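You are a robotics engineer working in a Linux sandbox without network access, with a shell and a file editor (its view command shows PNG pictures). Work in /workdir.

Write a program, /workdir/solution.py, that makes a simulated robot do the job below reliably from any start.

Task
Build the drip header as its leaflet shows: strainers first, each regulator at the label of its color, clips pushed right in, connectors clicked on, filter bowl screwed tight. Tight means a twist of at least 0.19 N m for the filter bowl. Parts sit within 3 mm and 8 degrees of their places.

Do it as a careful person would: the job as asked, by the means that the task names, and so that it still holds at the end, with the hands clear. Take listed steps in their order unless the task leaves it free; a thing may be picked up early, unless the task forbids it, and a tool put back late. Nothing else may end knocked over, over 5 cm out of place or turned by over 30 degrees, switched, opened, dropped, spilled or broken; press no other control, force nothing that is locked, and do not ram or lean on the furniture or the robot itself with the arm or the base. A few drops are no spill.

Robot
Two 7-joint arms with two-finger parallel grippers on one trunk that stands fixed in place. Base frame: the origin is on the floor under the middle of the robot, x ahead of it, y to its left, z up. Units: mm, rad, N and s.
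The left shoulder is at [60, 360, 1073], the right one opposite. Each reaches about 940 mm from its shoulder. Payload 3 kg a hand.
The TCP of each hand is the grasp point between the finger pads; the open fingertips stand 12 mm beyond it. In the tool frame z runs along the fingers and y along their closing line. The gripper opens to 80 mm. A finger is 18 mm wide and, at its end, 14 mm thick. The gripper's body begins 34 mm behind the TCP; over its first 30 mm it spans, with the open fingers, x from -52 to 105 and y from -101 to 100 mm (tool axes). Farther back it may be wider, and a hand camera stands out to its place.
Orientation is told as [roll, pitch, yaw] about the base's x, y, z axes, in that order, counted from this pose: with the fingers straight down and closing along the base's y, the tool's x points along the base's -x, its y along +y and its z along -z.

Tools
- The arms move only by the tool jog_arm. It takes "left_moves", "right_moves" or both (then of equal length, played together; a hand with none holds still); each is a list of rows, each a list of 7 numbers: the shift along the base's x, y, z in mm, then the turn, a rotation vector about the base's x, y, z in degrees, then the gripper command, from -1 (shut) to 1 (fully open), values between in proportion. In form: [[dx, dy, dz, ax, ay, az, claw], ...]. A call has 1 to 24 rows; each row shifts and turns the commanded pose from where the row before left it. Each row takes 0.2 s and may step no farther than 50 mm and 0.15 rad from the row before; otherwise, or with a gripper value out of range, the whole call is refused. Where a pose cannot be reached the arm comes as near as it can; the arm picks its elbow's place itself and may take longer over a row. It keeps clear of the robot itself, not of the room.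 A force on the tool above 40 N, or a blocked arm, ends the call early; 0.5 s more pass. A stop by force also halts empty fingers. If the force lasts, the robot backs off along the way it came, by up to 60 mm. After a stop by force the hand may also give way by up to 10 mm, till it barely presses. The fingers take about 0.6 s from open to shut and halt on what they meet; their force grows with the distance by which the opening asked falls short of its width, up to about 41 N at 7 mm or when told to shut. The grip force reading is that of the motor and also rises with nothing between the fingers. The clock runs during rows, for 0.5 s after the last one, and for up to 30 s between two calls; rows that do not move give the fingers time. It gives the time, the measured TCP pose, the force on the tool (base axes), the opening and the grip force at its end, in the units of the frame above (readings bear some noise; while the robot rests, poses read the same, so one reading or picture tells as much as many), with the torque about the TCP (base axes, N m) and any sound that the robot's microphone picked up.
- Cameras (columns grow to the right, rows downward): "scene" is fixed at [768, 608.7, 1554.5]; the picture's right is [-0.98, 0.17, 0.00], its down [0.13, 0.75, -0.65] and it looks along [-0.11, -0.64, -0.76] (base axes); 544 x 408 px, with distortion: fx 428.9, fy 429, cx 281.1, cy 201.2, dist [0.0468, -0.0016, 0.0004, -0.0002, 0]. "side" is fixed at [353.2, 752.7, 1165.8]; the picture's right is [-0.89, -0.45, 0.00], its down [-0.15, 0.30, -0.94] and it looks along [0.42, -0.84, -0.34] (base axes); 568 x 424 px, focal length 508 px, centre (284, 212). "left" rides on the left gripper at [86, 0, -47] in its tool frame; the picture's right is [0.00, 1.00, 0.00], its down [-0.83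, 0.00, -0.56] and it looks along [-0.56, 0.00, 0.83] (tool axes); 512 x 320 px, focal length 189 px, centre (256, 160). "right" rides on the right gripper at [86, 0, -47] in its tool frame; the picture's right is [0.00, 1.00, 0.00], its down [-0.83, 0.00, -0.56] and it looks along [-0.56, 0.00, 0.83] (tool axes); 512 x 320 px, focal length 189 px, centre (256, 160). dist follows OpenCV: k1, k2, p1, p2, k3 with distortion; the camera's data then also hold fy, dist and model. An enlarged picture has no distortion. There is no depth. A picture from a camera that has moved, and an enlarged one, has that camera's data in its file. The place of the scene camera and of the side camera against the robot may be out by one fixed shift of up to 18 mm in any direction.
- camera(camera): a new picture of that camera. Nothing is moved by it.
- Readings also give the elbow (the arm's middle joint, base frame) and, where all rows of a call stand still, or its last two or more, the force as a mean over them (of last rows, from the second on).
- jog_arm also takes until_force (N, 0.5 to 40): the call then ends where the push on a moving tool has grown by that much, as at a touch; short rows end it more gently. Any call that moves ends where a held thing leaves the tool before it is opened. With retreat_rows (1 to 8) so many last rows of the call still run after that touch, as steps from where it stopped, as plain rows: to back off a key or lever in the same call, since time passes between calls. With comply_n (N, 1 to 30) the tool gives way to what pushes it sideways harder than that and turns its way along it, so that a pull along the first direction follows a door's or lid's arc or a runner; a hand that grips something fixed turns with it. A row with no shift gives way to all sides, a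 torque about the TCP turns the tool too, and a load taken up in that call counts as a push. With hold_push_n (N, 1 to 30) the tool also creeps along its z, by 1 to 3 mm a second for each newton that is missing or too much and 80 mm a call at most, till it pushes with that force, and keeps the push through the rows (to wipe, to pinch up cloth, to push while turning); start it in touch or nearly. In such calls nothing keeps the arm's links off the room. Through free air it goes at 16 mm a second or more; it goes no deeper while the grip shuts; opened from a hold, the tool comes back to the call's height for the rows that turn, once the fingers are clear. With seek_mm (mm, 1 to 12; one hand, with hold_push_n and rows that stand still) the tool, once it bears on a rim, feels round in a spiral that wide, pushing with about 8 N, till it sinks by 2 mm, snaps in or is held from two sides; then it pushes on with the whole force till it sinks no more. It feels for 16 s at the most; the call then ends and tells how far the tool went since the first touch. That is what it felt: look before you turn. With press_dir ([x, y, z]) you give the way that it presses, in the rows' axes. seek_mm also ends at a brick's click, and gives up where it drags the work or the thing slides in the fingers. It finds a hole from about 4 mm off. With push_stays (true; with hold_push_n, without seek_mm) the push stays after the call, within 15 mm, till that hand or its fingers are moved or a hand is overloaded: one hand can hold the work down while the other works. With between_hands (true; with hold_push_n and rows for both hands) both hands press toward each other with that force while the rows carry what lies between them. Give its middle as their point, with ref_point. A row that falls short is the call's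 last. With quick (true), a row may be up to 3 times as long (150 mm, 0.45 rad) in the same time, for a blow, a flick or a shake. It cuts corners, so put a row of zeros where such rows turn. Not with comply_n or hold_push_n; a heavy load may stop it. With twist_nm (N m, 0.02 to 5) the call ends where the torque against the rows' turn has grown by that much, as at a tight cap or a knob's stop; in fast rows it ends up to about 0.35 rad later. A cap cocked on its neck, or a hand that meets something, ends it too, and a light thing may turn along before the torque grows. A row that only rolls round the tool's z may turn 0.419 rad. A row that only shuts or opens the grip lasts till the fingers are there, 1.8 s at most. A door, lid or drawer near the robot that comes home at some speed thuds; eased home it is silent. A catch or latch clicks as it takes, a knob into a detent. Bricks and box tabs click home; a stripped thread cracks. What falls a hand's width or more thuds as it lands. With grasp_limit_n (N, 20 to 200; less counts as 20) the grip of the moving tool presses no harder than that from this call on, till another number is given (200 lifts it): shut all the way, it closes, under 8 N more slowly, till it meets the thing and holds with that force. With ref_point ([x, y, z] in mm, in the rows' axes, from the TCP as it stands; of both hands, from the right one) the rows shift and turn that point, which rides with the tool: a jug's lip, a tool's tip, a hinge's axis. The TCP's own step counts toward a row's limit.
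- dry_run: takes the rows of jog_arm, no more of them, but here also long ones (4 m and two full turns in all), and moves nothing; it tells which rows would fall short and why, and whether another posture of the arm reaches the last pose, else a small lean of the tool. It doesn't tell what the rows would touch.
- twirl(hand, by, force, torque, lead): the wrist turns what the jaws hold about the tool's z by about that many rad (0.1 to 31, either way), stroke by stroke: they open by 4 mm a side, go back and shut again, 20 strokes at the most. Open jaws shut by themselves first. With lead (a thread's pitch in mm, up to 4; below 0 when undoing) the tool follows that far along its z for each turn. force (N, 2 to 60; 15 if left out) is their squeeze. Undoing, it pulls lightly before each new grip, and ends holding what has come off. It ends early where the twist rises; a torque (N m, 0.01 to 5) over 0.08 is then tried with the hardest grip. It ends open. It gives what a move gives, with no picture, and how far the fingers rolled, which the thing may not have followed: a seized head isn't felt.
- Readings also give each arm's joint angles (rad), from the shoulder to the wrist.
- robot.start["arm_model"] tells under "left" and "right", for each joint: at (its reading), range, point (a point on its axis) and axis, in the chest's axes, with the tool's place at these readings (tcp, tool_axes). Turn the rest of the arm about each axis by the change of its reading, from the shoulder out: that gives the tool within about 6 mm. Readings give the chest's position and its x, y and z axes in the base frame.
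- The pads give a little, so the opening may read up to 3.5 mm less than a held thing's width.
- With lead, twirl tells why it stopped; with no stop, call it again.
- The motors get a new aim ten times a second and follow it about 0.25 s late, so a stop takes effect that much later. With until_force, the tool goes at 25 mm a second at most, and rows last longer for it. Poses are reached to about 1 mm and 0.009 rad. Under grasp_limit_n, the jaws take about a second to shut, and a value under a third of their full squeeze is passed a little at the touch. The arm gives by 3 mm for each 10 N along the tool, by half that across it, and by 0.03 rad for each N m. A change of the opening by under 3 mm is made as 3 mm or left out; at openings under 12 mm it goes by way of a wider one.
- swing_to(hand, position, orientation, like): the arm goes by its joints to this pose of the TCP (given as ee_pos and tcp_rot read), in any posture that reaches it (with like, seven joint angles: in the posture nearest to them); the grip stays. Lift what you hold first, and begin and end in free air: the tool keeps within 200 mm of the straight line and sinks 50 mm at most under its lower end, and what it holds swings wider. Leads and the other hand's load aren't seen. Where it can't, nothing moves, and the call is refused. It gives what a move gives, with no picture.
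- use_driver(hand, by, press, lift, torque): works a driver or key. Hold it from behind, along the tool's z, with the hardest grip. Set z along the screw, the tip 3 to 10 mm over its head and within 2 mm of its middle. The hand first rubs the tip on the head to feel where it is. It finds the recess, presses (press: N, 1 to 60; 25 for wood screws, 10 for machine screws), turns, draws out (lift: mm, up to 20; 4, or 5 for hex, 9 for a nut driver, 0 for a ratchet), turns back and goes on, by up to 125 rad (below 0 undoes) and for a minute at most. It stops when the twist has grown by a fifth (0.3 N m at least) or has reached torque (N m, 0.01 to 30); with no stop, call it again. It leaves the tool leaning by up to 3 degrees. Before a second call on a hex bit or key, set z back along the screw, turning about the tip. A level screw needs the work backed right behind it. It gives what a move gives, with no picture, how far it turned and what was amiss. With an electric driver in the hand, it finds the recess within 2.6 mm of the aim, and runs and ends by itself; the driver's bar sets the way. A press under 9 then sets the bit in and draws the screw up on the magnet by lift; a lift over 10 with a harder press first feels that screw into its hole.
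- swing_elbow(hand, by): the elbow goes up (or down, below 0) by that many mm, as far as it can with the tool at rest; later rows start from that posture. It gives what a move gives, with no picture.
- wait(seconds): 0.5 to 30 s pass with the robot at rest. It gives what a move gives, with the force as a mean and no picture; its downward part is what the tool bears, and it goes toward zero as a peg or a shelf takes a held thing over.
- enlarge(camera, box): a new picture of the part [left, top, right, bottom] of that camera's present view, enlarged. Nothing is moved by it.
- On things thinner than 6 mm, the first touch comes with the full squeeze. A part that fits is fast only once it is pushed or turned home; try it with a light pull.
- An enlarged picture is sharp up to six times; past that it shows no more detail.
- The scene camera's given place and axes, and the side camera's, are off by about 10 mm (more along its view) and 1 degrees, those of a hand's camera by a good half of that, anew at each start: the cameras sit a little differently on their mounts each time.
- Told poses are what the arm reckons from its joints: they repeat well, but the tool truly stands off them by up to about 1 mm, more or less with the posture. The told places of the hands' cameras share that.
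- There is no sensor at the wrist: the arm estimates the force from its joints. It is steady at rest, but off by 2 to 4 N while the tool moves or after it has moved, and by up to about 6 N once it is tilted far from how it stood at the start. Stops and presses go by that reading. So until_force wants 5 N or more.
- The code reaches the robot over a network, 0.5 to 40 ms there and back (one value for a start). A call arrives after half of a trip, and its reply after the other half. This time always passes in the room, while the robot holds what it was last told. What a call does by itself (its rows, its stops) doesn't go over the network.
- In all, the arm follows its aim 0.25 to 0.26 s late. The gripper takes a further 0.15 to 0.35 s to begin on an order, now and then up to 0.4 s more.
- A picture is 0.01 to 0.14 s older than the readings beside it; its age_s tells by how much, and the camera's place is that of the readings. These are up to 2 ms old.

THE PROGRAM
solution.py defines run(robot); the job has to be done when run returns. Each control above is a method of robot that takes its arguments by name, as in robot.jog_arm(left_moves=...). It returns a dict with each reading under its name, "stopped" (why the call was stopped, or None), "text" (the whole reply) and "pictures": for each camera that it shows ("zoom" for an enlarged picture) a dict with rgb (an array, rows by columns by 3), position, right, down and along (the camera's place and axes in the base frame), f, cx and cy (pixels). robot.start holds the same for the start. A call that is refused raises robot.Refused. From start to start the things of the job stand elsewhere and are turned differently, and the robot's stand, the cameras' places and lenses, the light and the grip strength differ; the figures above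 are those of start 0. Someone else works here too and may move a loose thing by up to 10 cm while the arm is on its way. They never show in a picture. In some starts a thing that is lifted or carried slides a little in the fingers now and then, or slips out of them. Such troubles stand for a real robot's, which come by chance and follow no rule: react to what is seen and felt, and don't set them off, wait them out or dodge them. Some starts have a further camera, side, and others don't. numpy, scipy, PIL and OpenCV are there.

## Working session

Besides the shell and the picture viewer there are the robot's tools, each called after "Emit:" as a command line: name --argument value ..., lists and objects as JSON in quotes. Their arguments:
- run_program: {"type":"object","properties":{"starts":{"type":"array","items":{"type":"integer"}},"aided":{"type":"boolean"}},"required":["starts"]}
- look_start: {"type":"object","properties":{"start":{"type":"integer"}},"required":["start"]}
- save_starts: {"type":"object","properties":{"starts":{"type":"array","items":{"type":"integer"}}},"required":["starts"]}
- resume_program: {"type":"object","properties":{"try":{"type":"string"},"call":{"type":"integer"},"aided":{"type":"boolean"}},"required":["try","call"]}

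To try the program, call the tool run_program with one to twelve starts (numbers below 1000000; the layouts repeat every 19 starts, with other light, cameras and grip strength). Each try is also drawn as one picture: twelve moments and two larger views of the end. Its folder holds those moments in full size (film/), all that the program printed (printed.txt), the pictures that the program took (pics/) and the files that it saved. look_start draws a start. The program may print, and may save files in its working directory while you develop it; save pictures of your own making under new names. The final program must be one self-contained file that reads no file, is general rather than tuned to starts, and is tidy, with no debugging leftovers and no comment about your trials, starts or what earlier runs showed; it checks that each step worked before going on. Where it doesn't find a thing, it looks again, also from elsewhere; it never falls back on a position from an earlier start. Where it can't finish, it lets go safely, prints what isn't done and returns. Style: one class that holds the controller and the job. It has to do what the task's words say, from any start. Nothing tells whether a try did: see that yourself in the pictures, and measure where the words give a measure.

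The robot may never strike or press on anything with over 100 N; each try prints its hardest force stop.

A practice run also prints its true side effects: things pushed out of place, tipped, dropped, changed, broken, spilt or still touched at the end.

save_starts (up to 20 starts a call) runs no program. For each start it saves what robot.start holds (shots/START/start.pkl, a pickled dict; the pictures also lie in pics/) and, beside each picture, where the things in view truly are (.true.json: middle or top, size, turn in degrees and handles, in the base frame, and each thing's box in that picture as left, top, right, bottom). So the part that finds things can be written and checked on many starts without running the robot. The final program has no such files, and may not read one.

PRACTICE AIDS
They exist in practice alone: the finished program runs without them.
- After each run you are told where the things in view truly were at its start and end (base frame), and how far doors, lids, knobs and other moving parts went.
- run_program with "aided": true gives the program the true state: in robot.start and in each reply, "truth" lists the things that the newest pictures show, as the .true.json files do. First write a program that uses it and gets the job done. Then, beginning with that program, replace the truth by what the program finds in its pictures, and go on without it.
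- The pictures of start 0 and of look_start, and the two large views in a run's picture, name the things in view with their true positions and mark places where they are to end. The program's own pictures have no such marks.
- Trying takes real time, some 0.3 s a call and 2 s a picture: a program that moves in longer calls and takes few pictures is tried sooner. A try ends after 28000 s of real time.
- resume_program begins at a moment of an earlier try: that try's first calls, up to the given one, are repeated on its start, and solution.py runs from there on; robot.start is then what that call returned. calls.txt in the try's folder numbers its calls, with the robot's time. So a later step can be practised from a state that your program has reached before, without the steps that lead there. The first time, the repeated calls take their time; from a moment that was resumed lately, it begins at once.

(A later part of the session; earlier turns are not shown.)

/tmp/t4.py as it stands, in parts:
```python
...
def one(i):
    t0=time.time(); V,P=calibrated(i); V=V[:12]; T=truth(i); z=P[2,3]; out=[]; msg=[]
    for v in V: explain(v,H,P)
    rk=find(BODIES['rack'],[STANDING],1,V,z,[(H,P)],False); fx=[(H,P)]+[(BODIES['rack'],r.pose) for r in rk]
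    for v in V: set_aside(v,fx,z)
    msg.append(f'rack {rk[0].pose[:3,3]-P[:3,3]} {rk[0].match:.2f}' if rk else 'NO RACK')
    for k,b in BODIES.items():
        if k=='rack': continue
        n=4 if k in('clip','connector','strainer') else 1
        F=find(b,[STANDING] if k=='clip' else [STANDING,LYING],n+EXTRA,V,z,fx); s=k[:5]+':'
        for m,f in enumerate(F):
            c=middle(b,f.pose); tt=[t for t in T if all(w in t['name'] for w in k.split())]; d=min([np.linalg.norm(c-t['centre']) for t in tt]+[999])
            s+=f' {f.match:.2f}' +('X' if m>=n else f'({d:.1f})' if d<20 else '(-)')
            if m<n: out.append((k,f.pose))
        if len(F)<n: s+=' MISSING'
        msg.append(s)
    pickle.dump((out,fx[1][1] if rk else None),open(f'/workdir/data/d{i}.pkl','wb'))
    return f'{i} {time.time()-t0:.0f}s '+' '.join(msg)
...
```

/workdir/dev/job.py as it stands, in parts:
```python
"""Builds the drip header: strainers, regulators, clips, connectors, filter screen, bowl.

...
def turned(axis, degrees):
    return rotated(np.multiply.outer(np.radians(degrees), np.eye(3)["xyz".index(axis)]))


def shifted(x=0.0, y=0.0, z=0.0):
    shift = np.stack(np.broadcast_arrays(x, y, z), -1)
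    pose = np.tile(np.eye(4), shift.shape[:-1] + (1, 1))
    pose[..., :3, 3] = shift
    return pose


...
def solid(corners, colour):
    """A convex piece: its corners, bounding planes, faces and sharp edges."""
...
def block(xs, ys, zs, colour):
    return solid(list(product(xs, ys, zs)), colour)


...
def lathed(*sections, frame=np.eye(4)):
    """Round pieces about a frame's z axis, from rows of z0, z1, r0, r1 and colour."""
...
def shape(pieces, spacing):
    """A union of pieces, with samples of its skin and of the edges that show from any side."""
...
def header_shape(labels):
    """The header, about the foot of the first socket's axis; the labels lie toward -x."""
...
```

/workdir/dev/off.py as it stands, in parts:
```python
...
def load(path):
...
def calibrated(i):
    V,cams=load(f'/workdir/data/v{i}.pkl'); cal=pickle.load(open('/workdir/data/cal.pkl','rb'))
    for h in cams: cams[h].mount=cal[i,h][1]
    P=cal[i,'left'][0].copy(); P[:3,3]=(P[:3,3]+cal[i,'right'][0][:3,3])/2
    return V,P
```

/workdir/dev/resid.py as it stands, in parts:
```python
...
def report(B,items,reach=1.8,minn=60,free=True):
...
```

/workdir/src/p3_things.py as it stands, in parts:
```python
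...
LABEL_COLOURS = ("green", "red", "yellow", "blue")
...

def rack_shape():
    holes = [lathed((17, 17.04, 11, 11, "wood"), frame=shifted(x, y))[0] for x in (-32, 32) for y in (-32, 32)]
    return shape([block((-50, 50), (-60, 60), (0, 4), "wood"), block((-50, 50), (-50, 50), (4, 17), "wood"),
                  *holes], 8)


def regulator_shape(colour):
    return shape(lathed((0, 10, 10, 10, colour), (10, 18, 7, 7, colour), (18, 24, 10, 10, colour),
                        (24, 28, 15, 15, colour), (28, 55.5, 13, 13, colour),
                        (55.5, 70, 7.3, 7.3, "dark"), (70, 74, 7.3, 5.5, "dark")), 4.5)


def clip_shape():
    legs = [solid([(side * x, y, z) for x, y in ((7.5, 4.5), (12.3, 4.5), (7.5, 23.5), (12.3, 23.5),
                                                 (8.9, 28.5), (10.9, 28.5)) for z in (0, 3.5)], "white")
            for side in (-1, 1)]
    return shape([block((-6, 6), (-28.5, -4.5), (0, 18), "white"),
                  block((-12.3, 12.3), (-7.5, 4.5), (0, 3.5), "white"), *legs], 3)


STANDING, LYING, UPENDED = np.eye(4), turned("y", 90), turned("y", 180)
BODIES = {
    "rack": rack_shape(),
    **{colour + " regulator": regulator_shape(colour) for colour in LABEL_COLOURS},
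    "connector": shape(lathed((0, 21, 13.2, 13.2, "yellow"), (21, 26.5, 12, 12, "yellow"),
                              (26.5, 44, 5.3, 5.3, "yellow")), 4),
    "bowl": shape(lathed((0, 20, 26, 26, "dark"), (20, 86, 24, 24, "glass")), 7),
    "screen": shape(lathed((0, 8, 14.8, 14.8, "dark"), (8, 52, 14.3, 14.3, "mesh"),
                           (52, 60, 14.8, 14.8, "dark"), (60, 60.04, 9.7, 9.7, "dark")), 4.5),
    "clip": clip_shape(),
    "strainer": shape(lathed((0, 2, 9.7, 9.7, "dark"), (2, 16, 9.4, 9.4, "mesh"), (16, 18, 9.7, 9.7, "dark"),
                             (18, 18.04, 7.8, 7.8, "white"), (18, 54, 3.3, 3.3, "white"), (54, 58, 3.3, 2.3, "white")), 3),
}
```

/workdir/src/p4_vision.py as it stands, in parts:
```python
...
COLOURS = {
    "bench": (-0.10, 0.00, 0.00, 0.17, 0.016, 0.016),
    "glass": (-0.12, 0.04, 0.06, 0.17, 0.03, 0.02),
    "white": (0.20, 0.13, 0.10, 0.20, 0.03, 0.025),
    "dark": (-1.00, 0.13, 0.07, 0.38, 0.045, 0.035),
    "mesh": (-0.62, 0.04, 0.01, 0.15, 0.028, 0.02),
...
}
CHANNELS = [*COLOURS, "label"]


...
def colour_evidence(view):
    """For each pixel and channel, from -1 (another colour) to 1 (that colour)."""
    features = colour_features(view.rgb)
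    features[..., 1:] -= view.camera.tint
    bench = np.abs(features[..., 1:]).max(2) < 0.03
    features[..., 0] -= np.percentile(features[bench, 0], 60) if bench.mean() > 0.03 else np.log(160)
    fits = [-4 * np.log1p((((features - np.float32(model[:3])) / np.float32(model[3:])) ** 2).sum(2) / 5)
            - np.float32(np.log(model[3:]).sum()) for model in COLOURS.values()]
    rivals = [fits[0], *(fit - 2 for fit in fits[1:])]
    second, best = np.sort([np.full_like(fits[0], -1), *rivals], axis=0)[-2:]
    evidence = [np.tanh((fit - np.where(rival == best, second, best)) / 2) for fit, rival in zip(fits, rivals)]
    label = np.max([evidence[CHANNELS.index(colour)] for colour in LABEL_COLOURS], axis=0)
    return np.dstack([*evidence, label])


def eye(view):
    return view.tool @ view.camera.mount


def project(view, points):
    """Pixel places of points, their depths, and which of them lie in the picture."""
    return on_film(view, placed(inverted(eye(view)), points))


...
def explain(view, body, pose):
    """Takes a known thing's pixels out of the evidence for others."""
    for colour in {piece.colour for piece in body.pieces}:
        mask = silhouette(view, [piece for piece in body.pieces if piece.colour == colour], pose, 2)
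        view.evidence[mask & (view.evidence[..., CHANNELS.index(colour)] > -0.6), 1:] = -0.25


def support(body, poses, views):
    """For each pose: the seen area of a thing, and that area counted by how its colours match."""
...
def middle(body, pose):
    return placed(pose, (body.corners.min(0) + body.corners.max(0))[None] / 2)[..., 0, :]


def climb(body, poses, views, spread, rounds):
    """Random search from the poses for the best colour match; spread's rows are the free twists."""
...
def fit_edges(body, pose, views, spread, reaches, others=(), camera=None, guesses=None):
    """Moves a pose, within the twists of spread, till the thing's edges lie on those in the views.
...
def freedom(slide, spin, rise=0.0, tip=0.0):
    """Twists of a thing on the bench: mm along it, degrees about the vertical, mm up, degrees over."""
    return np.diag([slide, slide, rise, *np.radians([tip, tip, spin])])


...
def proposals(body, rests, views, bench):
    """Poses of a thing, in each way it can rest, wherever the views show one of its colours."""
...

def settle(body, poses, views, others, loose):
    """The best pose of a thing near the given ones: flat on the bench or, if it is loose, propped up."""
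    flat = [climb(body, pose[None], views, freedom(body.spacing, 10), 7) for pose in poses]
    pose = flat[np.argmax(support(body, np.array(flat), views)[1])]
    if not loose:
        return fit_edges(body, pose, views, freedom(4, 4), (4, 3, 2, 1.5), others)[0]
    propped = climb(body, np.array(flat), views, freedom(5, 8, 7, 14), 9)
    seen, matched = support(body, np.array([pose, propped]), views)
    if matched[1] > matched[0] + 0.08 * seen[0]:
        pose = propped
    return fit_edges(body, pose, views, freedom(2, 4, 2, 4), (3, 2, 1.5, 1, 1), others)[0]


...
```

View /tmp/a.png

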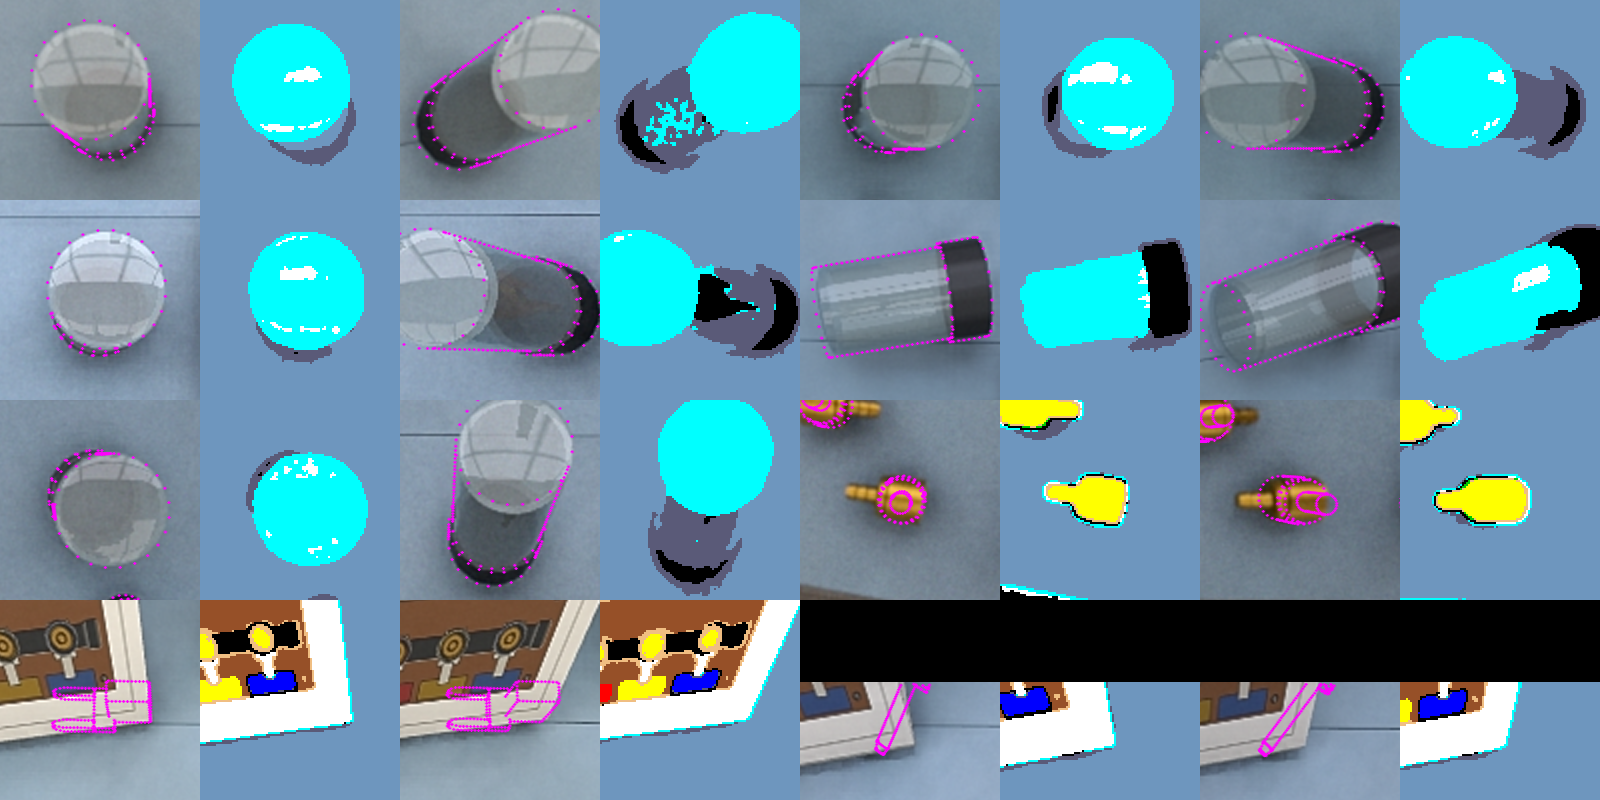

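```bash
cd /workdir; python3 - <<'E'
s=open('src/p4_vision.py').read()
s=s.replace('''CHANNELS = [*COLOURS, "label"]
''','''BLENDS = {**{colour: [colour] for colour in COLOURS}, "label": LABEL_COLOURS,
          "mesh": ["mesh", "dark"], "pane": ["glass", "mesh", "dark"]}
CHANNELS = list(BLENDS)
''')
old=s[s.index('    fits = [-4 * np.log1p'):s.index('def eye(view)')]
new='''    fits = {colour: -4 * np.log1p((((features - np.float32(model[:3])) / np.float32(model[3:])) ** 2).sum(2) / 5)
            - np.float32(np.log(model[3:]).sum()) for colour, model in COLOURS.items()}
    evidence = []
    for blend in BLENDS.values():
        rival = np.max([fit - 2 * (colour != "bench") for colour, fit in fits.items() if colour not in blend], 0)
        evidence.append(np.tanh((np.max([fits[colour] for colour in blend], 0) - np.maximum(rival, -1)) / 2))
    return np.dstack(evidence)


'''
s=s.replace(old,new)
old=s[s.index('def settle('):]
new='''def appraised(body, pose, views, spread, reaches, others):
    """A thing fitted near a pose, with the area that speaks for it and a merit of 1 at the best."""
    pose, edges = fit_edges(body, pose, views, spread, reaches, others)
    seen, matched = np.ravel(support(body, pose[None], views))
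    colours = matched / (seen + 0.05 * len(body.points) * body.spacing ** 2)
    return Record(pose=pose, merit=min(colours + 0.3, 1) * edges, weight=matched * edges, colours=colours, edges=edges)


def settle(body, poses, views, others, loose):
    """The best fit of a thing near the given poses: flat on the bench or, if it is loose, propped up."""
    starts = np.array([climb(body, pose[None], views, freedom(body.spacing, 10), 6) for pose in poses])
    fits = [appraised(body, pose, views, freedom(3, 4, 2 * loose), (3, 2, 1.5, 1), others) for pose in starts]
    best = max(fits, key=lambda fit: fit.weight)
    if not loose:
        return best
    propped = climb(body, starts, views, freedom(5, 8, 7, 14), 9)
    propped = appraised(body, propped, views, freedom(2, 4, 2, 4), (3, 2, 1.5, 1), others)
    return propped if propped.weight > 1.2 * best.weight else best


def find(body, rests, count, views, bench, others, loose=True):
    """Up to count things of one shape, best first; their pixels are taken out of the views."""
    poses, found = proposals(body, rests, views, bench), []
    places, ways = middle(body, poses), np.c_[poses[:, 2], poses[:, 0, 1:3] > 0].round(2)
    seen, matched = support(body, poses, views)
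    ranks = matched / (seen + 0.2 * len(body.points) * body.spacing ** 2)
    reach = 0.25 * np.ptp(body.corners, axis=0).max()
    for _ in range(count + 6):
        if len(found) == count or len(poses) == 0 or ranks.max() < -0.1:
            break
        distances = np.linalg.norm(places - places[ranks.argmax()], axis=1)
        near = np.flatnonzero(distances < 2 * reach)
        near = near[np.argsort(-matched[near])]
        firsts = near[np.sort(np.unique(ways[near], axis=0, return_index=True)[1])[:3]]
        fit = settle(body, poses[firsts], views, others, loose)
        ranks[distances < reach] = -1
        if fit.merit > LEAST:
            found.append(fit)
            for view in views:
                explain(view, body, fit.pose)
            near = np.flatnonzero((np.linalg.norm(places - middle(body, fit.pose), axis=1) < 5 * reach) & (ranks > -1))
            matched[near] = support(body, poses[near], views)[1]
            ranks[near] = matched[near] / (seen[near] + 0.2 * len(body.points) * body.spacing ** 2)
    return found


LEAST = 0.1
'''
s=s.replace(old,new); open('src/p4_vision.py','w').write(s)
s=open('src/p3_things.py').read()
s=s.replace('(0, 20, 26, 26, "dark"), (20, 86, 24, 24, "glass")','(0, 20, 26, 26, "mesh"), (20, 83, 24, 24, "pane"), (83, 86, 24, 21.5, "glass")')
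open('src/p3_things.py','w').write(s)
s=open('/tmp/t4.py').read()
s=s.replace('{rk[0].match:.2f}','{rk[0].colours*100:.0f}/{rk[0].edges*100:.0f}').replace("f' {f.match:.2f}'","f' {f.colours*100:.0f}/{f.edges*100:.0f}'").replace("rack {rk[0].pose[:3,3]-P[:3,3]}","rack").replace('EXTRA=0','EXTRA=1').replace("f'({d:.1f})' if d<20","('' if d<2.5 else f'({d:.0f})') if d<20")
open('/tmp/t4.py','w').write(s)
E
dev/py /tmp/t4.py
```

```text
0 24s rack 32/36 green: 63/66 red r: 59/69 yello: 62/65 43/25X blue : 61/71 conne: 70/62 71/56 72/57 MISSING bowl: 69/62(-) scree: 64/74 0/36X clip: 85/81 79/67 75/73 71/65 33/29X strai: 43/67 48/67 49/66 39/67
1 26s rack 48/26 green: 51/65 red r: 60/68 yello: 60/67 32/32X blue : 62/63 conne: 70/55(-) 64/57 58/60 MISSING bowl: 62/53(-) scree: 68/77 0/42X clip: 68/68 82/66 66/67 76/67 strai: 47/69 50/79 45/79 47/76
2 24s rack 71/33 green: 64/62 red r: 67/66 yello: 60/69 38/30X blue : 75/64 conne: 63/55(-) 66/50 65/48 MISSING bowl: 68/63(-) scree: 48/61 clip: 82/65 85/61 75/72 75/63 43/30X strai: 40/60 37/58 29/56 37/64
3 34s rack 47/35 green: 70/70 red r: 55/71 yello: 64/68 32/31X blue : 59/69 conne: 59/52(3) 69/74(-) 64/62 MISSING bowl: 68/43(-) 10/27X scree: 4/34(-) clip: 85/74 67/67 77/67 81/71 15/30X strai: 45/75 33/67 37/66 45/74
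4 31s rack 68/32 green: 71/65 red r: 69/68 yello: 59/66 24/25X blue : 69/69 conne: 63/52 62/62 69/47 MISSING bowl: 59/45(-) 7/27X scree: 64/79 clip: 79/72 69/68 89/75 70/68 30/41X strai: 42/61 47/69 42/67 41/67 9/28X
5 25s rack 33/37 green: 69/68 red r: 60/73 yello: 65/77 22/26X blue : 65/72 conne: 71/67(-) 56/57 70/61 MISSING bowl: 62/58(-) 9/32X scree: 61/69 clip: 78/67 77/56 68/67 67/62 51/33X strai: 43/62 44/69 44/66 43/70
6 30s rack 87/34 green: 62/66 red r: 78/57 yello: 62/60 21/21X blue : 80/57 conne: 59/43 51/54(-) 51/66 MISSING bowl: 68/60(-) scree: 69/85 clip: 83/73 77/74 75/75 78/69 32/27X strai: 51/74 44/72 45/71 41/72 13/30X
7 30s rack 70/36 green: 71/66 red r: 57/70 yello: 72/54 25/25X blue : 81/57 conne: 71/62 59/59 52/56 MISSING bowl: 64/58(-) 14/34X scree: 54/78 clip: 85/71 86/71 82/67 75/65 47/30X strai: 44/69 45/72 48/72 45/70
8 21s rack 34/31 green: 70/70 red r: 60/74 yello: 61/58 30/27X blue : 66/73 conne: 74/66(-) 63/68 59/64 MISSING bowl: 52/54(-) scree: 56/63 clip: 79/71 87/84 65/73 77/65 32/30X strai: 34/70 44/73 44/72 39/71
9 23s rack 45/31 green: 72/62 red r: 57/67 yello: 61/61 24/29X blue : 64/63 conne: 63/60(3) 70/64(-) 53/54 MISSING bowl: 72/50(-) 25/41X scree: 66/69(3) 7/33X clip: 80/68 84/65 83/69 64/57 67/34X strai: 45/59 50/75 42/67 40/71
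10 28s rack 64/31 green: 69/65 red r: 63/65 yello: 66/66 43/35X blue : 64/61 conne: 60/50 61/63 24/58 MISSING bowl: 71/56(-) scree: 58/65 clip: 76/70 80/69 70/60 63/33(-) 73/69X strai: 38/65 44/66 38/74 42/74
11 22s rack 69/30 green: 62/67 red r: 64/70 yello: 61/71 20/24X blue : 72/67 conne: 68/62 68/59 59/62(-) MISSING bowl: 65/62(-) scree: 66/79 2/36X clip: 81/70 78/68 70/68 81/69 39/32X strai: 44/71 44/73 38/76 34/66
12 27s rack 69/28 green: 61/60 red r: 54/57 yello: 76/54 23/28X blue : 74/64 conne: 65/59(-) 68/54 55/58 MISSING bowl: 64/50(-) scree: 61/69 clip: 79/57 71/74 69/58 77/63 30/29X strai: 43/66 32/61 38/63 36/66
13 24s rack 69/39 green: 70/67(3) red r: 60/72 yello: 59/70 32/37X blue : 74/72(3) conne: 70/62(-) 66/71 65/61 MISSING bowl: 69/60(-) 22/32X scree: 56/74 9/37X clip: 76/61 80/68 70/67 60/70 31/33X strai: 41/57 39/72 34/71 41/64 5/32X
14 26s rack 52/42 green: 63/72 red r: 63/67 yello: 76/61 37/29X blue : 72/59 conne: 71/55 69/55 64/57 MISSING bowl: 49/29(-) scree: 57/64 12/31X clip: 84/65 84/56 80/60 65/66 19/35X strai: 46/61 44/52 46/48 35/51
15 32s rack 88/29 green: 70/72 red r: 73/66 yello: 63/61 23/32X blue : 82/60 conne: 64/60 62/57 43/43(-) MISSING bowl: 48/65(-) scree: 57/71 clip: 70/68 77/68 64/69 84/77 42/33X strai: 44/74 49/72 40/76 35/76
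16 23s rack 71/38 green: 67/67 red r: 79/63 yello: 64/77 36/34X blue : 67/67 conne: 76/62 65/68 56/62(-) MISSING bowl: 37/50(-) scree: 57/71 clip: 65/67 79/80 80/74 80/69 58/32X strai: 42/65 37/69 41/69 46/71
17 24s rack 73/36 green: 70/67 red r: 61/65 yello: 67/69 42/42X blue : 60/64 conne: 72/72(-) 63/59 56/61 MISSING bowl: 56/44(-) 23/32X scree: 54/69 14/26X clip: 74/62 76/72 74/63 75/75 strai: 39/72 32/62 42/65 41/69 35/32X
18 26s rack 53/36 green: 62/65(4) red r: 56/73 yello: 60/71 30/34X blue : 61/73 conne: 66/61(3) 66/49(-) 49/53 MISSING bowl: 48/48(-) 22/35X scree: 54/62 clip: 65/69 71/62 75/66 61/60 22/27X strai: 42/56 42/62 34/44 31/54 11/33X
```

```bash
cd /workdir; sed -i 's/if fit.merit > LEAST:/if fit.edges > LEAST and fit.colours > 0.15:/; s/^LEAST = 0.1/LEAST = 0.4/' src/p4_vision.py; sed -i 's/if fit.edges > LEAST and/if fit.edges > LEAST - 0.2 * (not loose) and/' src/p4_vision.py; sed -i 's/EXTRA=1/EXTRA=0/' /tmp/t4.py; dev/py /tmp/t4.py | grep -E "MISS|NO RACK"; cat > /tmp/t8.py <<'E'
from resid import *
H=header_shape(['green','red','yellow','blue']); items={}
for i in range(19):
    V,P=calibrated(i); D,R=pickle.load(open(f'/workdir/data/d{i}.pkl','rb'))
    for v in V: v.evidence=None
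    oth=[(H,P)]+[(BODIES[k],p) for k,p in D]
    for k,p in D+[('rack',R)]:
        if p is None: continue
        c=middle(BODIES[k],p)
        for v in V:
            u,d,ins=project(v,c[None])
            if ins[0] and d[0]<300: items.setdefault(k.split()[-1],[]).append((p,v,[o for o in oth if o[1] is not p and np.linalg.norm(o[1][:3,3]-c)<120]))
for k in items:
    print(k,len(items[k])); report(BODIES[k if k!='regulator' else 'red regulator'],items[k],minn=200,free=k!='rack',reach=1.8 if k!='rack' else 2.5)
E
dev/py /tmp/t8.py
```

```text
14 26s rack 52/42 green: 63/72 red r: 63/67 yello: 76/61 blue : 72/59 conne: 78/55(-) 71/55 69/55 64/57 bowl: MISSING scree: 57/64 clip: 84/65 84/56 80/60 65/66 strai: 46/61 44/52 46/48 35/51
regulator 384
  circ r10 z0                n=  4475 sharp=0.88 c=  24 med=0.89->0.55 d=[-0.74  0.48]
  circ r10 z10               n=  3447 sharp=0.97 c=  24 med=0.72->0.46 d=[0.95 0.63]
  circ r10 z18               n=  1279 sharp=0.92 c=  15 med=0.42->0.42 d=[-0.12 -0.01]
  circ r10 z24               n=   321 sharp=0.95 c=  18 med=0.48->0.42 d=[-0.16  0.32]
  circ r13 z28               n=  4752 sharp=0.83 c=  14 med=0.50->0.47 d=[0.1  0.49]
  circ r13 z55.5             n=  7066 sharp=0.97 c=  25 med=0.25->0.22 d=[-0.06 -0.2 ]
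  circ r15 z24               n=  5255 sharp=0.98 c=  25 med=0.27->0.25 d=[-0.13 -0.2 ]
  circ r15 z28               n=  5890 sharp=0.94 c=  25 med=0.43->0.34 d=[ 0.09 -1.01]
  circ r5.5 z74              n=  7164 sharp=0.96 c=  32 med=0.47->0.22 d=[ 0.42 -0.45]
  circ r7 z10                n=  2112 sharp=0.90 c=  15 med=0.56->0.52 d=[0.41 0.66]
  circ r7 z18                n=   357 sharp=0.92 c=  11 med=0.77->0.50 d=[-0.13 -0.59]
  circ r7.3 z55.5            n=  4674 sharp=1.00 c=  43 med=0.26->0.13 d=[-0.19  0.27]
  circ r7.3 z70              n=  6406 sharp=0.73 c=  41 med=0.25->0.22 d=[ 0.21 -0.23]
  sil r10 z0-10              n=  2626 sharp=0.98 c=  25 med=0.39->0.35 d=[-0.08  0.  ]
  sil r13 z28-55.5           n= 10829 sharp=1.00 c=  31 med=0.36->0.31 d=[-0.1  0. ]
  sil r15 z24-28             n=  1484 sharp=0.99 c=  29 med=0.18->0.17 d=[-0.13  0.  ]
  sil r7 z10-18              n=   322 sharp=0.89 c=  17 med=0.48->0.50 d=[0.12 0.  ]
  sil r7.3 z55.5-70          n=  5272 sharp=1.00 c=  47 med=0.12->0.11 d=[-0.08  0.  ]
  sil r7.3 z70-74            n=  1258 sharp=0.88 c=  44 med=0.65->0.38 d=[0.69 0.  ]
connector 294
  circ r12 z21               n=  2920 sharp=0.99 c=  26 med=0.51->0.48 d=[ 0.22 -0.12]
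  circ r12 z26.5             n=  4873 sharp=0.98 c=  26 med=0.68->0.51 d=[-0.59 -0.32]
  circ r13.2 z0              n=  4934 sharp=0.98 c=  30 med=0.60->0.48 d=[-0.09  0.71]
  circ r13.2 z21             n=  4195 sharp=0.98 c=  24 med=0.45->0.41 d=[-0.11 -0.16]
  circ r5.3 z26.5            n=  2407 sharp=0.93 c=  41 med=0.75->0.68 d=[-0.57 -0.34]
  circ r5.3 z44              n=  5159 sharp=0.94 c=  26 med=0.73->0.48 d=[-1.06  0.3 ]
  sil r12 z21-26.5           n=  1523 sharp=0.99 c=  26 med=0.38->0.34 d=[0.18 0.  ]
  sil r13.2 z0-21            n=  7241 sharp=0.99 c=  28 med=0.18->0.15 d=[-0.15  0.  ]
  sil r5.3 z26.5-44          n=  5441 sharp=0.87 c=  33 med=0.52->0.37 d=[-0.39  0.  ]
bowl 81
  circ r21.5 z86             n=  1313 sharp=0.86 c=  12 med=0.79->0.68 d=[-0.26 -0.54]
  circ r24 z20               n=   786 sharp=0.85 c=  28 med=0.59->0.63 d=[ 0.36 -0.03]
  circ r24 z83               n=  1204 sharp=0.95 c=  14 med=0.44->0.36 d=[-0.36 -0.24]
  circ r26 z0                n=  1137 sharp=0.89 c=  44 med=0.41->0.29 d=[-0.41  0.01]
  circ r26 z20               n=  1091 sharp=0.88 c=  32 med=0.42->0.41 d=[-0.07  0.17]
  sil r24 z20-83             n=  3198 sharp=0.94 c=  12 med=0.48->0.49 d=[-0.03  0.  ]
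  sil r26 z0-20              n=  1056 sharp=1.00 c=  42 med=0.35->0.32 d=[-0.25  0.  ]
screen 86
  circ r14.3 z52             n=   663 sharp=1.00 c=  35 med=0.36->0.10 d=[0.44 0.09]
  circ r14.3 z8              n=  1076 sharp=1.00 c=  24 med=0.56->0.58 d=[0.72 1.02]
  circ r14.8 z0              n=  1100 sharp=1.00 c=  40 med=0.20->0.14 d=[0.3  1.02]
  circ r14.8 z52             n=  1018 sharp=1.00 c=  37 med=0.13->0.11 d=[0.01 0.2 ]
  circ r14.8 z60             n=  1664 sharp=1.00 c=  41 med=0.14->0.14 d=[0.12 0.03]
  circ r14.8 z8              n=  1154 sharp=1.00 c=  25 med=0.65->0.55 d=[0.37 1.05]
  circ r9.7 z60              n=  1665 sharp=1.00 c=  30 med=0.67->0.23 d=[ 0.61 -0.55]
  sil r14.3 z8-52            n=  3771 sharp=0.98 c=  29 med=0.33->0.27 d=[-0.19  0.  ]
  sil r14.8 z0-8             n=   668 sharp=1.00 c=  20 med=0.57->0.22 d=[0.55 0.  ]
  sil r14.8 z52-60           n=   579 sharp=1.00 c=  45 med=0.08->0.08 d=[0.01 0.  ]
clip 425
  line x-10.9 y28.5          n=   647 sharp=1.00 c=  31 med=0.41->0.42 d=[ 0.03 -0.01]
  line x-12.3 y-7.5          n=   575 sharp=0.98 c=  32 med=0.67->0.50 d=[0.9 0.1]
  line x-12.3 y4.5           n=   626 sharp=0.93 c=  32 med=0.41->0.42 d=[-0.11  0.07]
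  line x-12.3 z0.0           n=  2999 sharp=0.95 c=  64 med=0.53->0.16 d=[-0.14  3.02]
  line x-12.3 z3.5           n=  5672 sharp=1.00 c=  62 med=0.16->0.13 d=[-0.16  0.  ]
  line x-6.0 y-28.5          n=  2363 sharp=0.94 c=  25 med=0.67->0.39 d=[0.52 0.58]
  line x-6.0 y-4.5           n=  2270 sharp=0.93 c=  22 med=0.80->0.49 d=[ 0.37 -0.84]
  line x-6.0 z0.0            n=  1690 sharp=0.96 c=  24 med=0.57->0.20 d=[0.11 1.13]
  line x-6.0 z18.0           n=  4073 sharp=0.99 c=  59 med=0.33->0.15 d=[ 0.16 -0.64]
  line x-7.5 y4.5            n=   510 sharp=0.99 c=  40 med=0.69->0.62 d=[0.39 0.16]
  line x-7.5 z0.0            n=  2025 sharp=0.97 c=  68 med=0.49->0.22 d=[0.06 2.76]
  line x-7.5 z3.5            n=  3564 sharp=1.00 c=  68 med=0.13->0.10 d=[0.13 0.05]
  line x-8.9 y28.5           n=   660 sharp=0.99 c=  30 med=0.54->0.42 d=[-0.19 -0.27]
  line x10.9 y28.5           n=   649 sharp=1.00 c=  32 med=0.39->0.38 d=[-0.11  0.04]
  line x12.3 y-7.5           n=   569 sharp=0.98 c=  31 med=0.61->0.51 d=[-0.64  0.12]
  line x12.3 y4.5            n=   635 sharp=0.94 c=  32 med=0.39->0.39 d=[0.12 0.05]
  line x12.3 z0.0            n=  3170 sharp=0.97 c=  64 med=0.41->0.17 d=[0.14 3.  ]
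  line x12.3 z3.5            n=  5737 sharp=1.00 c=  64 med=0.16->0.12 d=[0.17 0.01]
  line x6.0 y-28.5           n=  2452 sharp=0.94 c=  24 med=0.71->0.44 d=[-0.51  0.57]
  line x6.0 y-4.5            n=  2339 sharp=0.91 c=  22 med=0.72->0.47 d=[-0.32 -0.77]
  line x6.0 z0.0             n=  1911 sharp=0.93 c=  25 med=0.55->0.19 d=[-0.05  1.25]
  line x6.0 z18.0            n=  4062 sharp=1.00 c=  59 med=0.30->0.15 d=[-0.12 -0.61]
  line x7.5 y4.5             n=   534 sharp=0.99 c=  41 med=0.68->0.50 d=[-0.89  0.09]
  line x7.5 z0.0             n=  2020 sharp=0.96 c=  66 med=0.53->0.26 d=[-0.02  2.46]
  line x7.5 z3.5             n=  3609 sharp=1.00 c=  69 med=0.13->0.12 d=[-0.14  0.06]
  line x8.9 y28.5            n=   659 sharp=1.00 c=  30 med=0.50->0.44 d=[ 0.3  -0.07]
  line y-28.5 z0.0           n=   992 sharp=0.90 c=  15 med=0.72->0.39 d=[0.27 1.16]
  line y-28.5 z18.0          n=  2076 sharp=1.00 c=  56 med=0.31->0.17 d=[ 0.23 -0.59]
  line y-4.5 z18.0           n=  2408 sharp=0.96 c=  32 med=0.69->0.27 d=[-0.76 -0.62]
  line y-7.5 z0.0            n=   818 sharp=0.97 c=  50 med=0.54->0.17 d=[0.02 2.87]
  line y-7.5 z3.5            n=  1652 sharp=1.00 c=  57 med=0.14->0.14 d=[-0.   -0.01]
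  line y28.5 z0.0            n=   442 sharp=0.99 c=  29 med=0.53->0.21 d=[-0.07  2.52]
  line y28.5 z3.5            n=   757 sharp=0.99 c=  35 med=0.34->0.20 d=[-0.14 -0.79]
  line y4.5 z0.0             n=  2399 sharp=0.91 c=  52 med=0.42->0.16 d=[0.   2.83]
  line y4.5 z3.5             n=  6233 sharp=0.94 c=  29 med=0.19->0.19 d=[ 0.02 -0.11]
  slant                      n=  4733 sharp=0.99 c=  57 med=0.27->0.25 d=[-0.02 -0.16]
strainer 319
  circ r2.3 z58              n=  6405 sharp=0.97 c=  41 med=0.39->0.32 d=[-0.32  0.51]
  circ r3.3 z18              n=  4718 sharp=0.90 c=  17 med=0.65->0.38 d=[-0.37  1.09]
  circ r3.3 z54              n=  5331 sharp=0.83 c=  34 med=0.33->0.33 d=[ 0.11 -0.4 ]
  circ r7.8 z18              n=  6478 sharp=1.00 c=  47 med=0.33->0.18 d=[-0.31  0.38]
  circ r9.4 z16              n=  4088 sharp=0.99 c=  31 med=0.52->0.23 d=[0.63 0.64]
  circ r9.4 z2               n=  4134 sharp=1.00 c=  35 med=0.51->0.18 d=[ 0.43 -0.37]
  circ r9.7 z0               n=  4335 sharp=1.00 c=  35 med=0.40->0.18 d=[0.06 1.49]
  circ r9.7 z16              n=  5090 sharp=0.99 c=  30 med=0.35->0.24 d=[0.45 0.84]
  circ r9.7 z18              n=  6666 sharp=1.00 c=  34 med=0.67->0.29 d=[ 0.57 -0.34]
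  circ r9.7 z2               n=  4355 sharp=1.00 c=  34 med=0.26->0.19 d=[ 0.16 -0.29]
  sil r3.3 z18-54            n= 17615 sharp=0.95 c=  30 med=0.19->0.18 d=[0.04 0.  ]
  sil r3.3 z54-58            n=  1604 sharp=0.99 c=  39 med=0.33->0.21 d=[0.27 0.  ]
  sil r9.4 z2-16             n=  7352 sharp=1.00 c=  35 med=0.44->0.33 d=[0.31 0.  ]
rack 71
  circ r11 z17               n=  4733 sharp=0.93 c=  50 med=0.86->0.80 d=[-0.26 -0.79]
  line x-50.0 z0.0           n=   733 sharp=0.94 c=  26 med=0.99->0.66 d=[ 0.8 -0.1]
  line x-50.0 z17.0          n=  1076 sharp=0.77 c=  18 med=1.00->0.49 d=[-1.05  2.44]
  line x-50.0 z4.0           n=  1443 sharp=0.86 c=  32 med=0.41->0.35 d=[0.01 0.55]
  line x50.0 z17.0           n=  1081 sharp=0.93 c=  23 med=0.80->0.41 d=[ 1.13 -1.59]
  line x50.0 z4.0            n=   255 sharp=0.83 c=  21 med=1.04->0.49 d=[ 1.02 -0.28]
  line y-50.0 z17.0          n=  1004 sharp=0.53 c=  17 med=1.49->0.46 d=[-1.86  0.04]
  line y-50.0 z4.0           n=   486 sharp=0.87 c=  44 med=0.86->0.76 d=[-1.08  3.  ]
  line y-60.0 z0.0           n=   486 sharp=0.90 c=   9 med=1.06->0.91 d=[ 0.72 -3.37]
  line y-60.0 z4.0           n=   888 sharp=0.87 c=  10 med=0.84->0.74 d=[ 0.47 -0.38]
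  line y50.0 z17.0           n=  1067 sharp=0.88 c=  24 med=0.65->0.57 d=[ 0.45 -0.65]
  line y50.0 z4.0            n=   554 sharp=0.97 c=  24 med=0.71->0.68 d=[-0.22 -0.28]
  line y60.0 z0.0            n=   534 sharp=0.92 c=  25 med=0.77->0.68 d=[1.07 1.6 ]
  line y60.0 z4.0            n=  1040 sharp=0.81 c=  19 med=1.22->0.82 d=[ 1.13 -0.23]
```

```bash
cd /workdir; python3 - <<'E'
s=open('src/p3_things.py').read()
old=s[s.index('def rack_shape'):]
new='''def rack_shape():
    holes = [lathed((16, 16.04, 10.8, 10.8, "wood"), frame=shifted(x, y))[0] for x in (-32, 32) for y in (-32, 32)]
    return shape([block((-50, 50), (-60, 60), (0, 4), "wood"), block((-51, 51), (-51, 51), (4, 16), "wood"),
                  *holes], 8)


def regulator_shape(colour):
    return shape(lathed((0, 10.5, 9.7, 10.3, colour), (10.5, 17.6, 7.2, 7.2, colour), (17.6, 23.8, 10, 10, colour),
                        (23.8, 27.3, 14.9, 14.9, colour), (27.3, 55.5, 12.9, 12.9, colour),
                        (55.5, 70, 7.2, 7.4, "dark"), (70, 73.7, 7.4, 6, "dark")), 4.5)


def clip_shape():
    fork = [solid([(side * x, y, z) for x, y in ((7.4, 4.5), (12.4, 4.5), (7.4, 23.5), (12.4, 23.5),
                                                 (9, 28.5), (10.9, 28.5)) for z in (0, 3.5)], "white")
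            for side in (-1, 1)] + [block((-12.4, 12.4), (-7.5, 4.5), (0, 3.5), "white")]
    for piece in fork:
        piece.edges = [edge for edge in piece.edges if edge[:, 2].min() > 0]
    return shape([block((-5.8, 5.8), (-28.2, -5.2), (0.8, 17.4), "white"), *fork], 3)


STANDING, LYING, UPENDED = np.eye(4), turned("y", 90), turned("y", 180)
BODIES = {
    "rack": rack_shape(),
    **{colour + " regulator": regulator_shape(colour) for colour in LABEL_COLOURS},
    "connector": shape(lathed((0, 21, 13.1, 13.1, "yellow"), (21, 26.2, 12.2, 11.6, "yellow"),
                              (26.2, 44, 5.1, 4.5, "yellow")), 4),
    "screen": shape(lathed((0, 8.6, 15.2, 15.2, "dark"), (8.6, 52, 14.1, 14.1, "mesh"),
                           (52, 60, 14.9, 14.9, "dark"), (60, 60.04, 10.1, 10.1, "dark")), 4.5),
    "bowl": shape(lathed((0, 20, 25.7, 25.8, "mesh"), (20, 82.8, 24, 23.8, "pane"),
                         (82.8, 85.5, 23.8, 21.3, "glass")), 7),
    "clip": clip_shape(),
    "strainer": shape(lathed((0, 16.5, 9.8, 9.8, "mesh"), (16.5, 17.8, 10.2, 10.2, "dark"),
                             (17.8, 18.4, 7.5, 7.5, "white"), (18.4, 54, 3.3, 3.3, "white"),
                             (54, 58.2, 3.3, 2.1, "white")), 3),
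}
'''
s=s.replace(old,new); open('src/p3_things.py','w').write(s)
E
dev/py /tmp/t4.py; grep -A22 -E "^(start )?14\b" summ.txt | head -30
```

```text
0 21s rack 33/31 green: 66/70 red r: 64/71 yello: 64/63 blue : 61/71 conne: 79/58(-) 77/73 75/61 77/61 scree: 64/82 bowl: 70/73(-) clip: 87/84 79/81 76/84 77/90 strai: 57/76 60/79 56/79 49/79
1 25s rack 48/42 green: 53/68 red r: 60/65 yello: 63/70 blue : 64/69 conne: 75/55(-) 72/54 66/62 63/71 scree: 65/84 bowl: 70/49(-) clip: 71/86 83/78 76/81 66/85 strai: 65/89 56/79 66/87 65/86
2 21s rack 70/42 green: 65/65 red r: 70/68 yello: 63/70 blue : 76/67 conne: 74/59 72/58(-) 71/61 65/59 scree: 49/66 bowl: 69/68(-) clip: 85/78 85/67 79/82 75/78 strai: 52/68 41/71 41/72 40/63
3 23s rack 47/44 green: 70/69 red r: 58/71 yello: 64/71 blue : 64/73 conne: 65/61 73/70(-) 68/64 69/57 scree: 58/72 bowl: 66/57(-) clip: 86/77 70/84 78/80 83/83 strai: 54/83 55/80 57/83 53/77
4 24s rack 78/47 green: 73/66 red r: 71/70 yello: 58/67 blue : 73/72 conne: 74/57 67/59 55/64(-) 73/58 scree: 64/81 bowl: 61/44(-) clip: 79/80 70/81 89/83 70/78 strai: 56/71 54/76 58/77 54/77
5 21s rack 32/37 green: 70/69 red r: 63/75 yello: 65/78 blue : 67/74 conne: 76/70 63/67 75/67 78/71(-) scree: 60/74 bowl: 64/57(-) clip: 81/77 78/67 71/78 71/75 strai: 58/72 57/77 57/76 58/73
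6 24s rack 87/49 green: 64/70 red r: 78/59 yello: 67/63 blue : 79/61 conne: 75/60 65/51 56/58(-) 59/66 scree: 70/89 bowl: 71/64(-) clip: 80/88 78/87 76/85 79/82 strai: 63/81 59/82 55/81 55/80
7 22s rack 69/43 green: 71/71 red r: 60/72 yello: 71/55 blue : 80/63 conne: 74/68 65/62 55/56 60/68(-) scree: 55/81 bowl: 64/60(-) clip: 86/86 88/81 84/80 79/86 strai: 52/81 55/82 65/83 61/82
8 23s rack 33/31 green: 71/74 red r: 61/75 yello: 64/72 blue : 67/74 conne: 80/72(-) 68/62 65/62 62/68 scree: 54/74 bowl: 54/53(-) clip: 80/86 85/90 70/88 79/78 strai: 45/79 58/82 50/81 55/82
9 21s rack 47/35 green: 73/62 red r: 60/69 yello: 62/64 blue : 67/66 conne: 67/65(3) 67/62 75/69(-) 55/56 scree: 67/72(3) bowl: 73/54(-) clip: 83/80 86/70 85/82(3) 67/66(3) strai: 62/60 61/83 63/85 55/77
10 22s rack 65/49 green: 71/66 red r: 64/66 yello: 67/67 blue : 67/70 conne: 72/64(-) 65/61 65/67 23/61 scree: 58/69 bowl: 71/58(-) clip: 79/79 76/75 81/76 78/78 strai: 49/74 55/76 54/82 57/82
11 25s rack 68/43 green: 66/70 red r: 66/71 yello: 62/72 blue : 76/68 conne: 76/64 77/70 65/67(-) 57/65 scree: 69/85 bowl: 67/66(-) clip: 83/85 80/82 83/84 71/84 strai: 57/80 62/83 46/76 55/86
12 25s rack 66/34 green: 64/61 red r: 55/59 yello: 74/55 blue : 74/64 conne: 72/56 75/64 69/63(-) 57/57 scree: 62/72 bowl: 69/55(-) clip: 81/61 73/77 72/74 79/75 strai: 59/74 46/78 47/66 44/72
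13 23s rack 69/50 green: 73/70(3) red r: 65/72 yello: 62/73 blue : 73/75 conne: 71/71 76/71(-) 71/75 70/66 scree: 59/78 bowl: 70/64(-) clip: 75/72 82/78 64/81 73/68 strai: 55/82 53/68 51/80 51/68
14 21s rack 52/43 green: 65/68 red r: 65/68 yello: 76/64 blue : 77/61 conne: 81/56(-) 77/62 74/60 68/63 scree: 56/72 bowl: 47/48(-) clip: 87/80 85/74 82/62 65/71 strai: 61/70 58/58 59/54 45/57
15 21s rack 88/50 green: 70/73 red r: 73/71 yello: 62/64 blue : 82/62 conne: 70/64 80/61 66/66 47/45(-) scree: 56/75 bowl: 49/52(-) clip: 79/82 72/84 68/85 80/81 strai: 55/82 66/82 56/86 52/86
16 22s rack 72/42 green: 69/68 red r: 79/65 yello: 66/80 blue : 68/70 conne: 64/68 80/71 68/69 60/69(-) scree: 57/75 bowl: 40/40(-) clip: 67/81 84/90 83/85 77/85 strai: 55/79 49/81 54/76 52/83
17 24s rack 72/40 green: 71/67 red r: 63/72 yello: 69/69 blue : 60/67 conne: 76/77(-) 64/69 67/68 57/65 scree: 52/72 bowl: 53/59(-) clip: 76/86 78/89 77/75 76/91 strai: 55/79 55/73 48/71 44/82(3)
18 23s rack 52/49 green: 64/70(4) red r: 58/71 yello: 60/74 blue : 64/75 conne: 68/65 68/68 68/53(-) 50/59 scree: 56/66 bowl: 49/53(-) clip: 69/83 73/71 77/74 64/76 strai: 50/74 46/58 42/52 44/61
```

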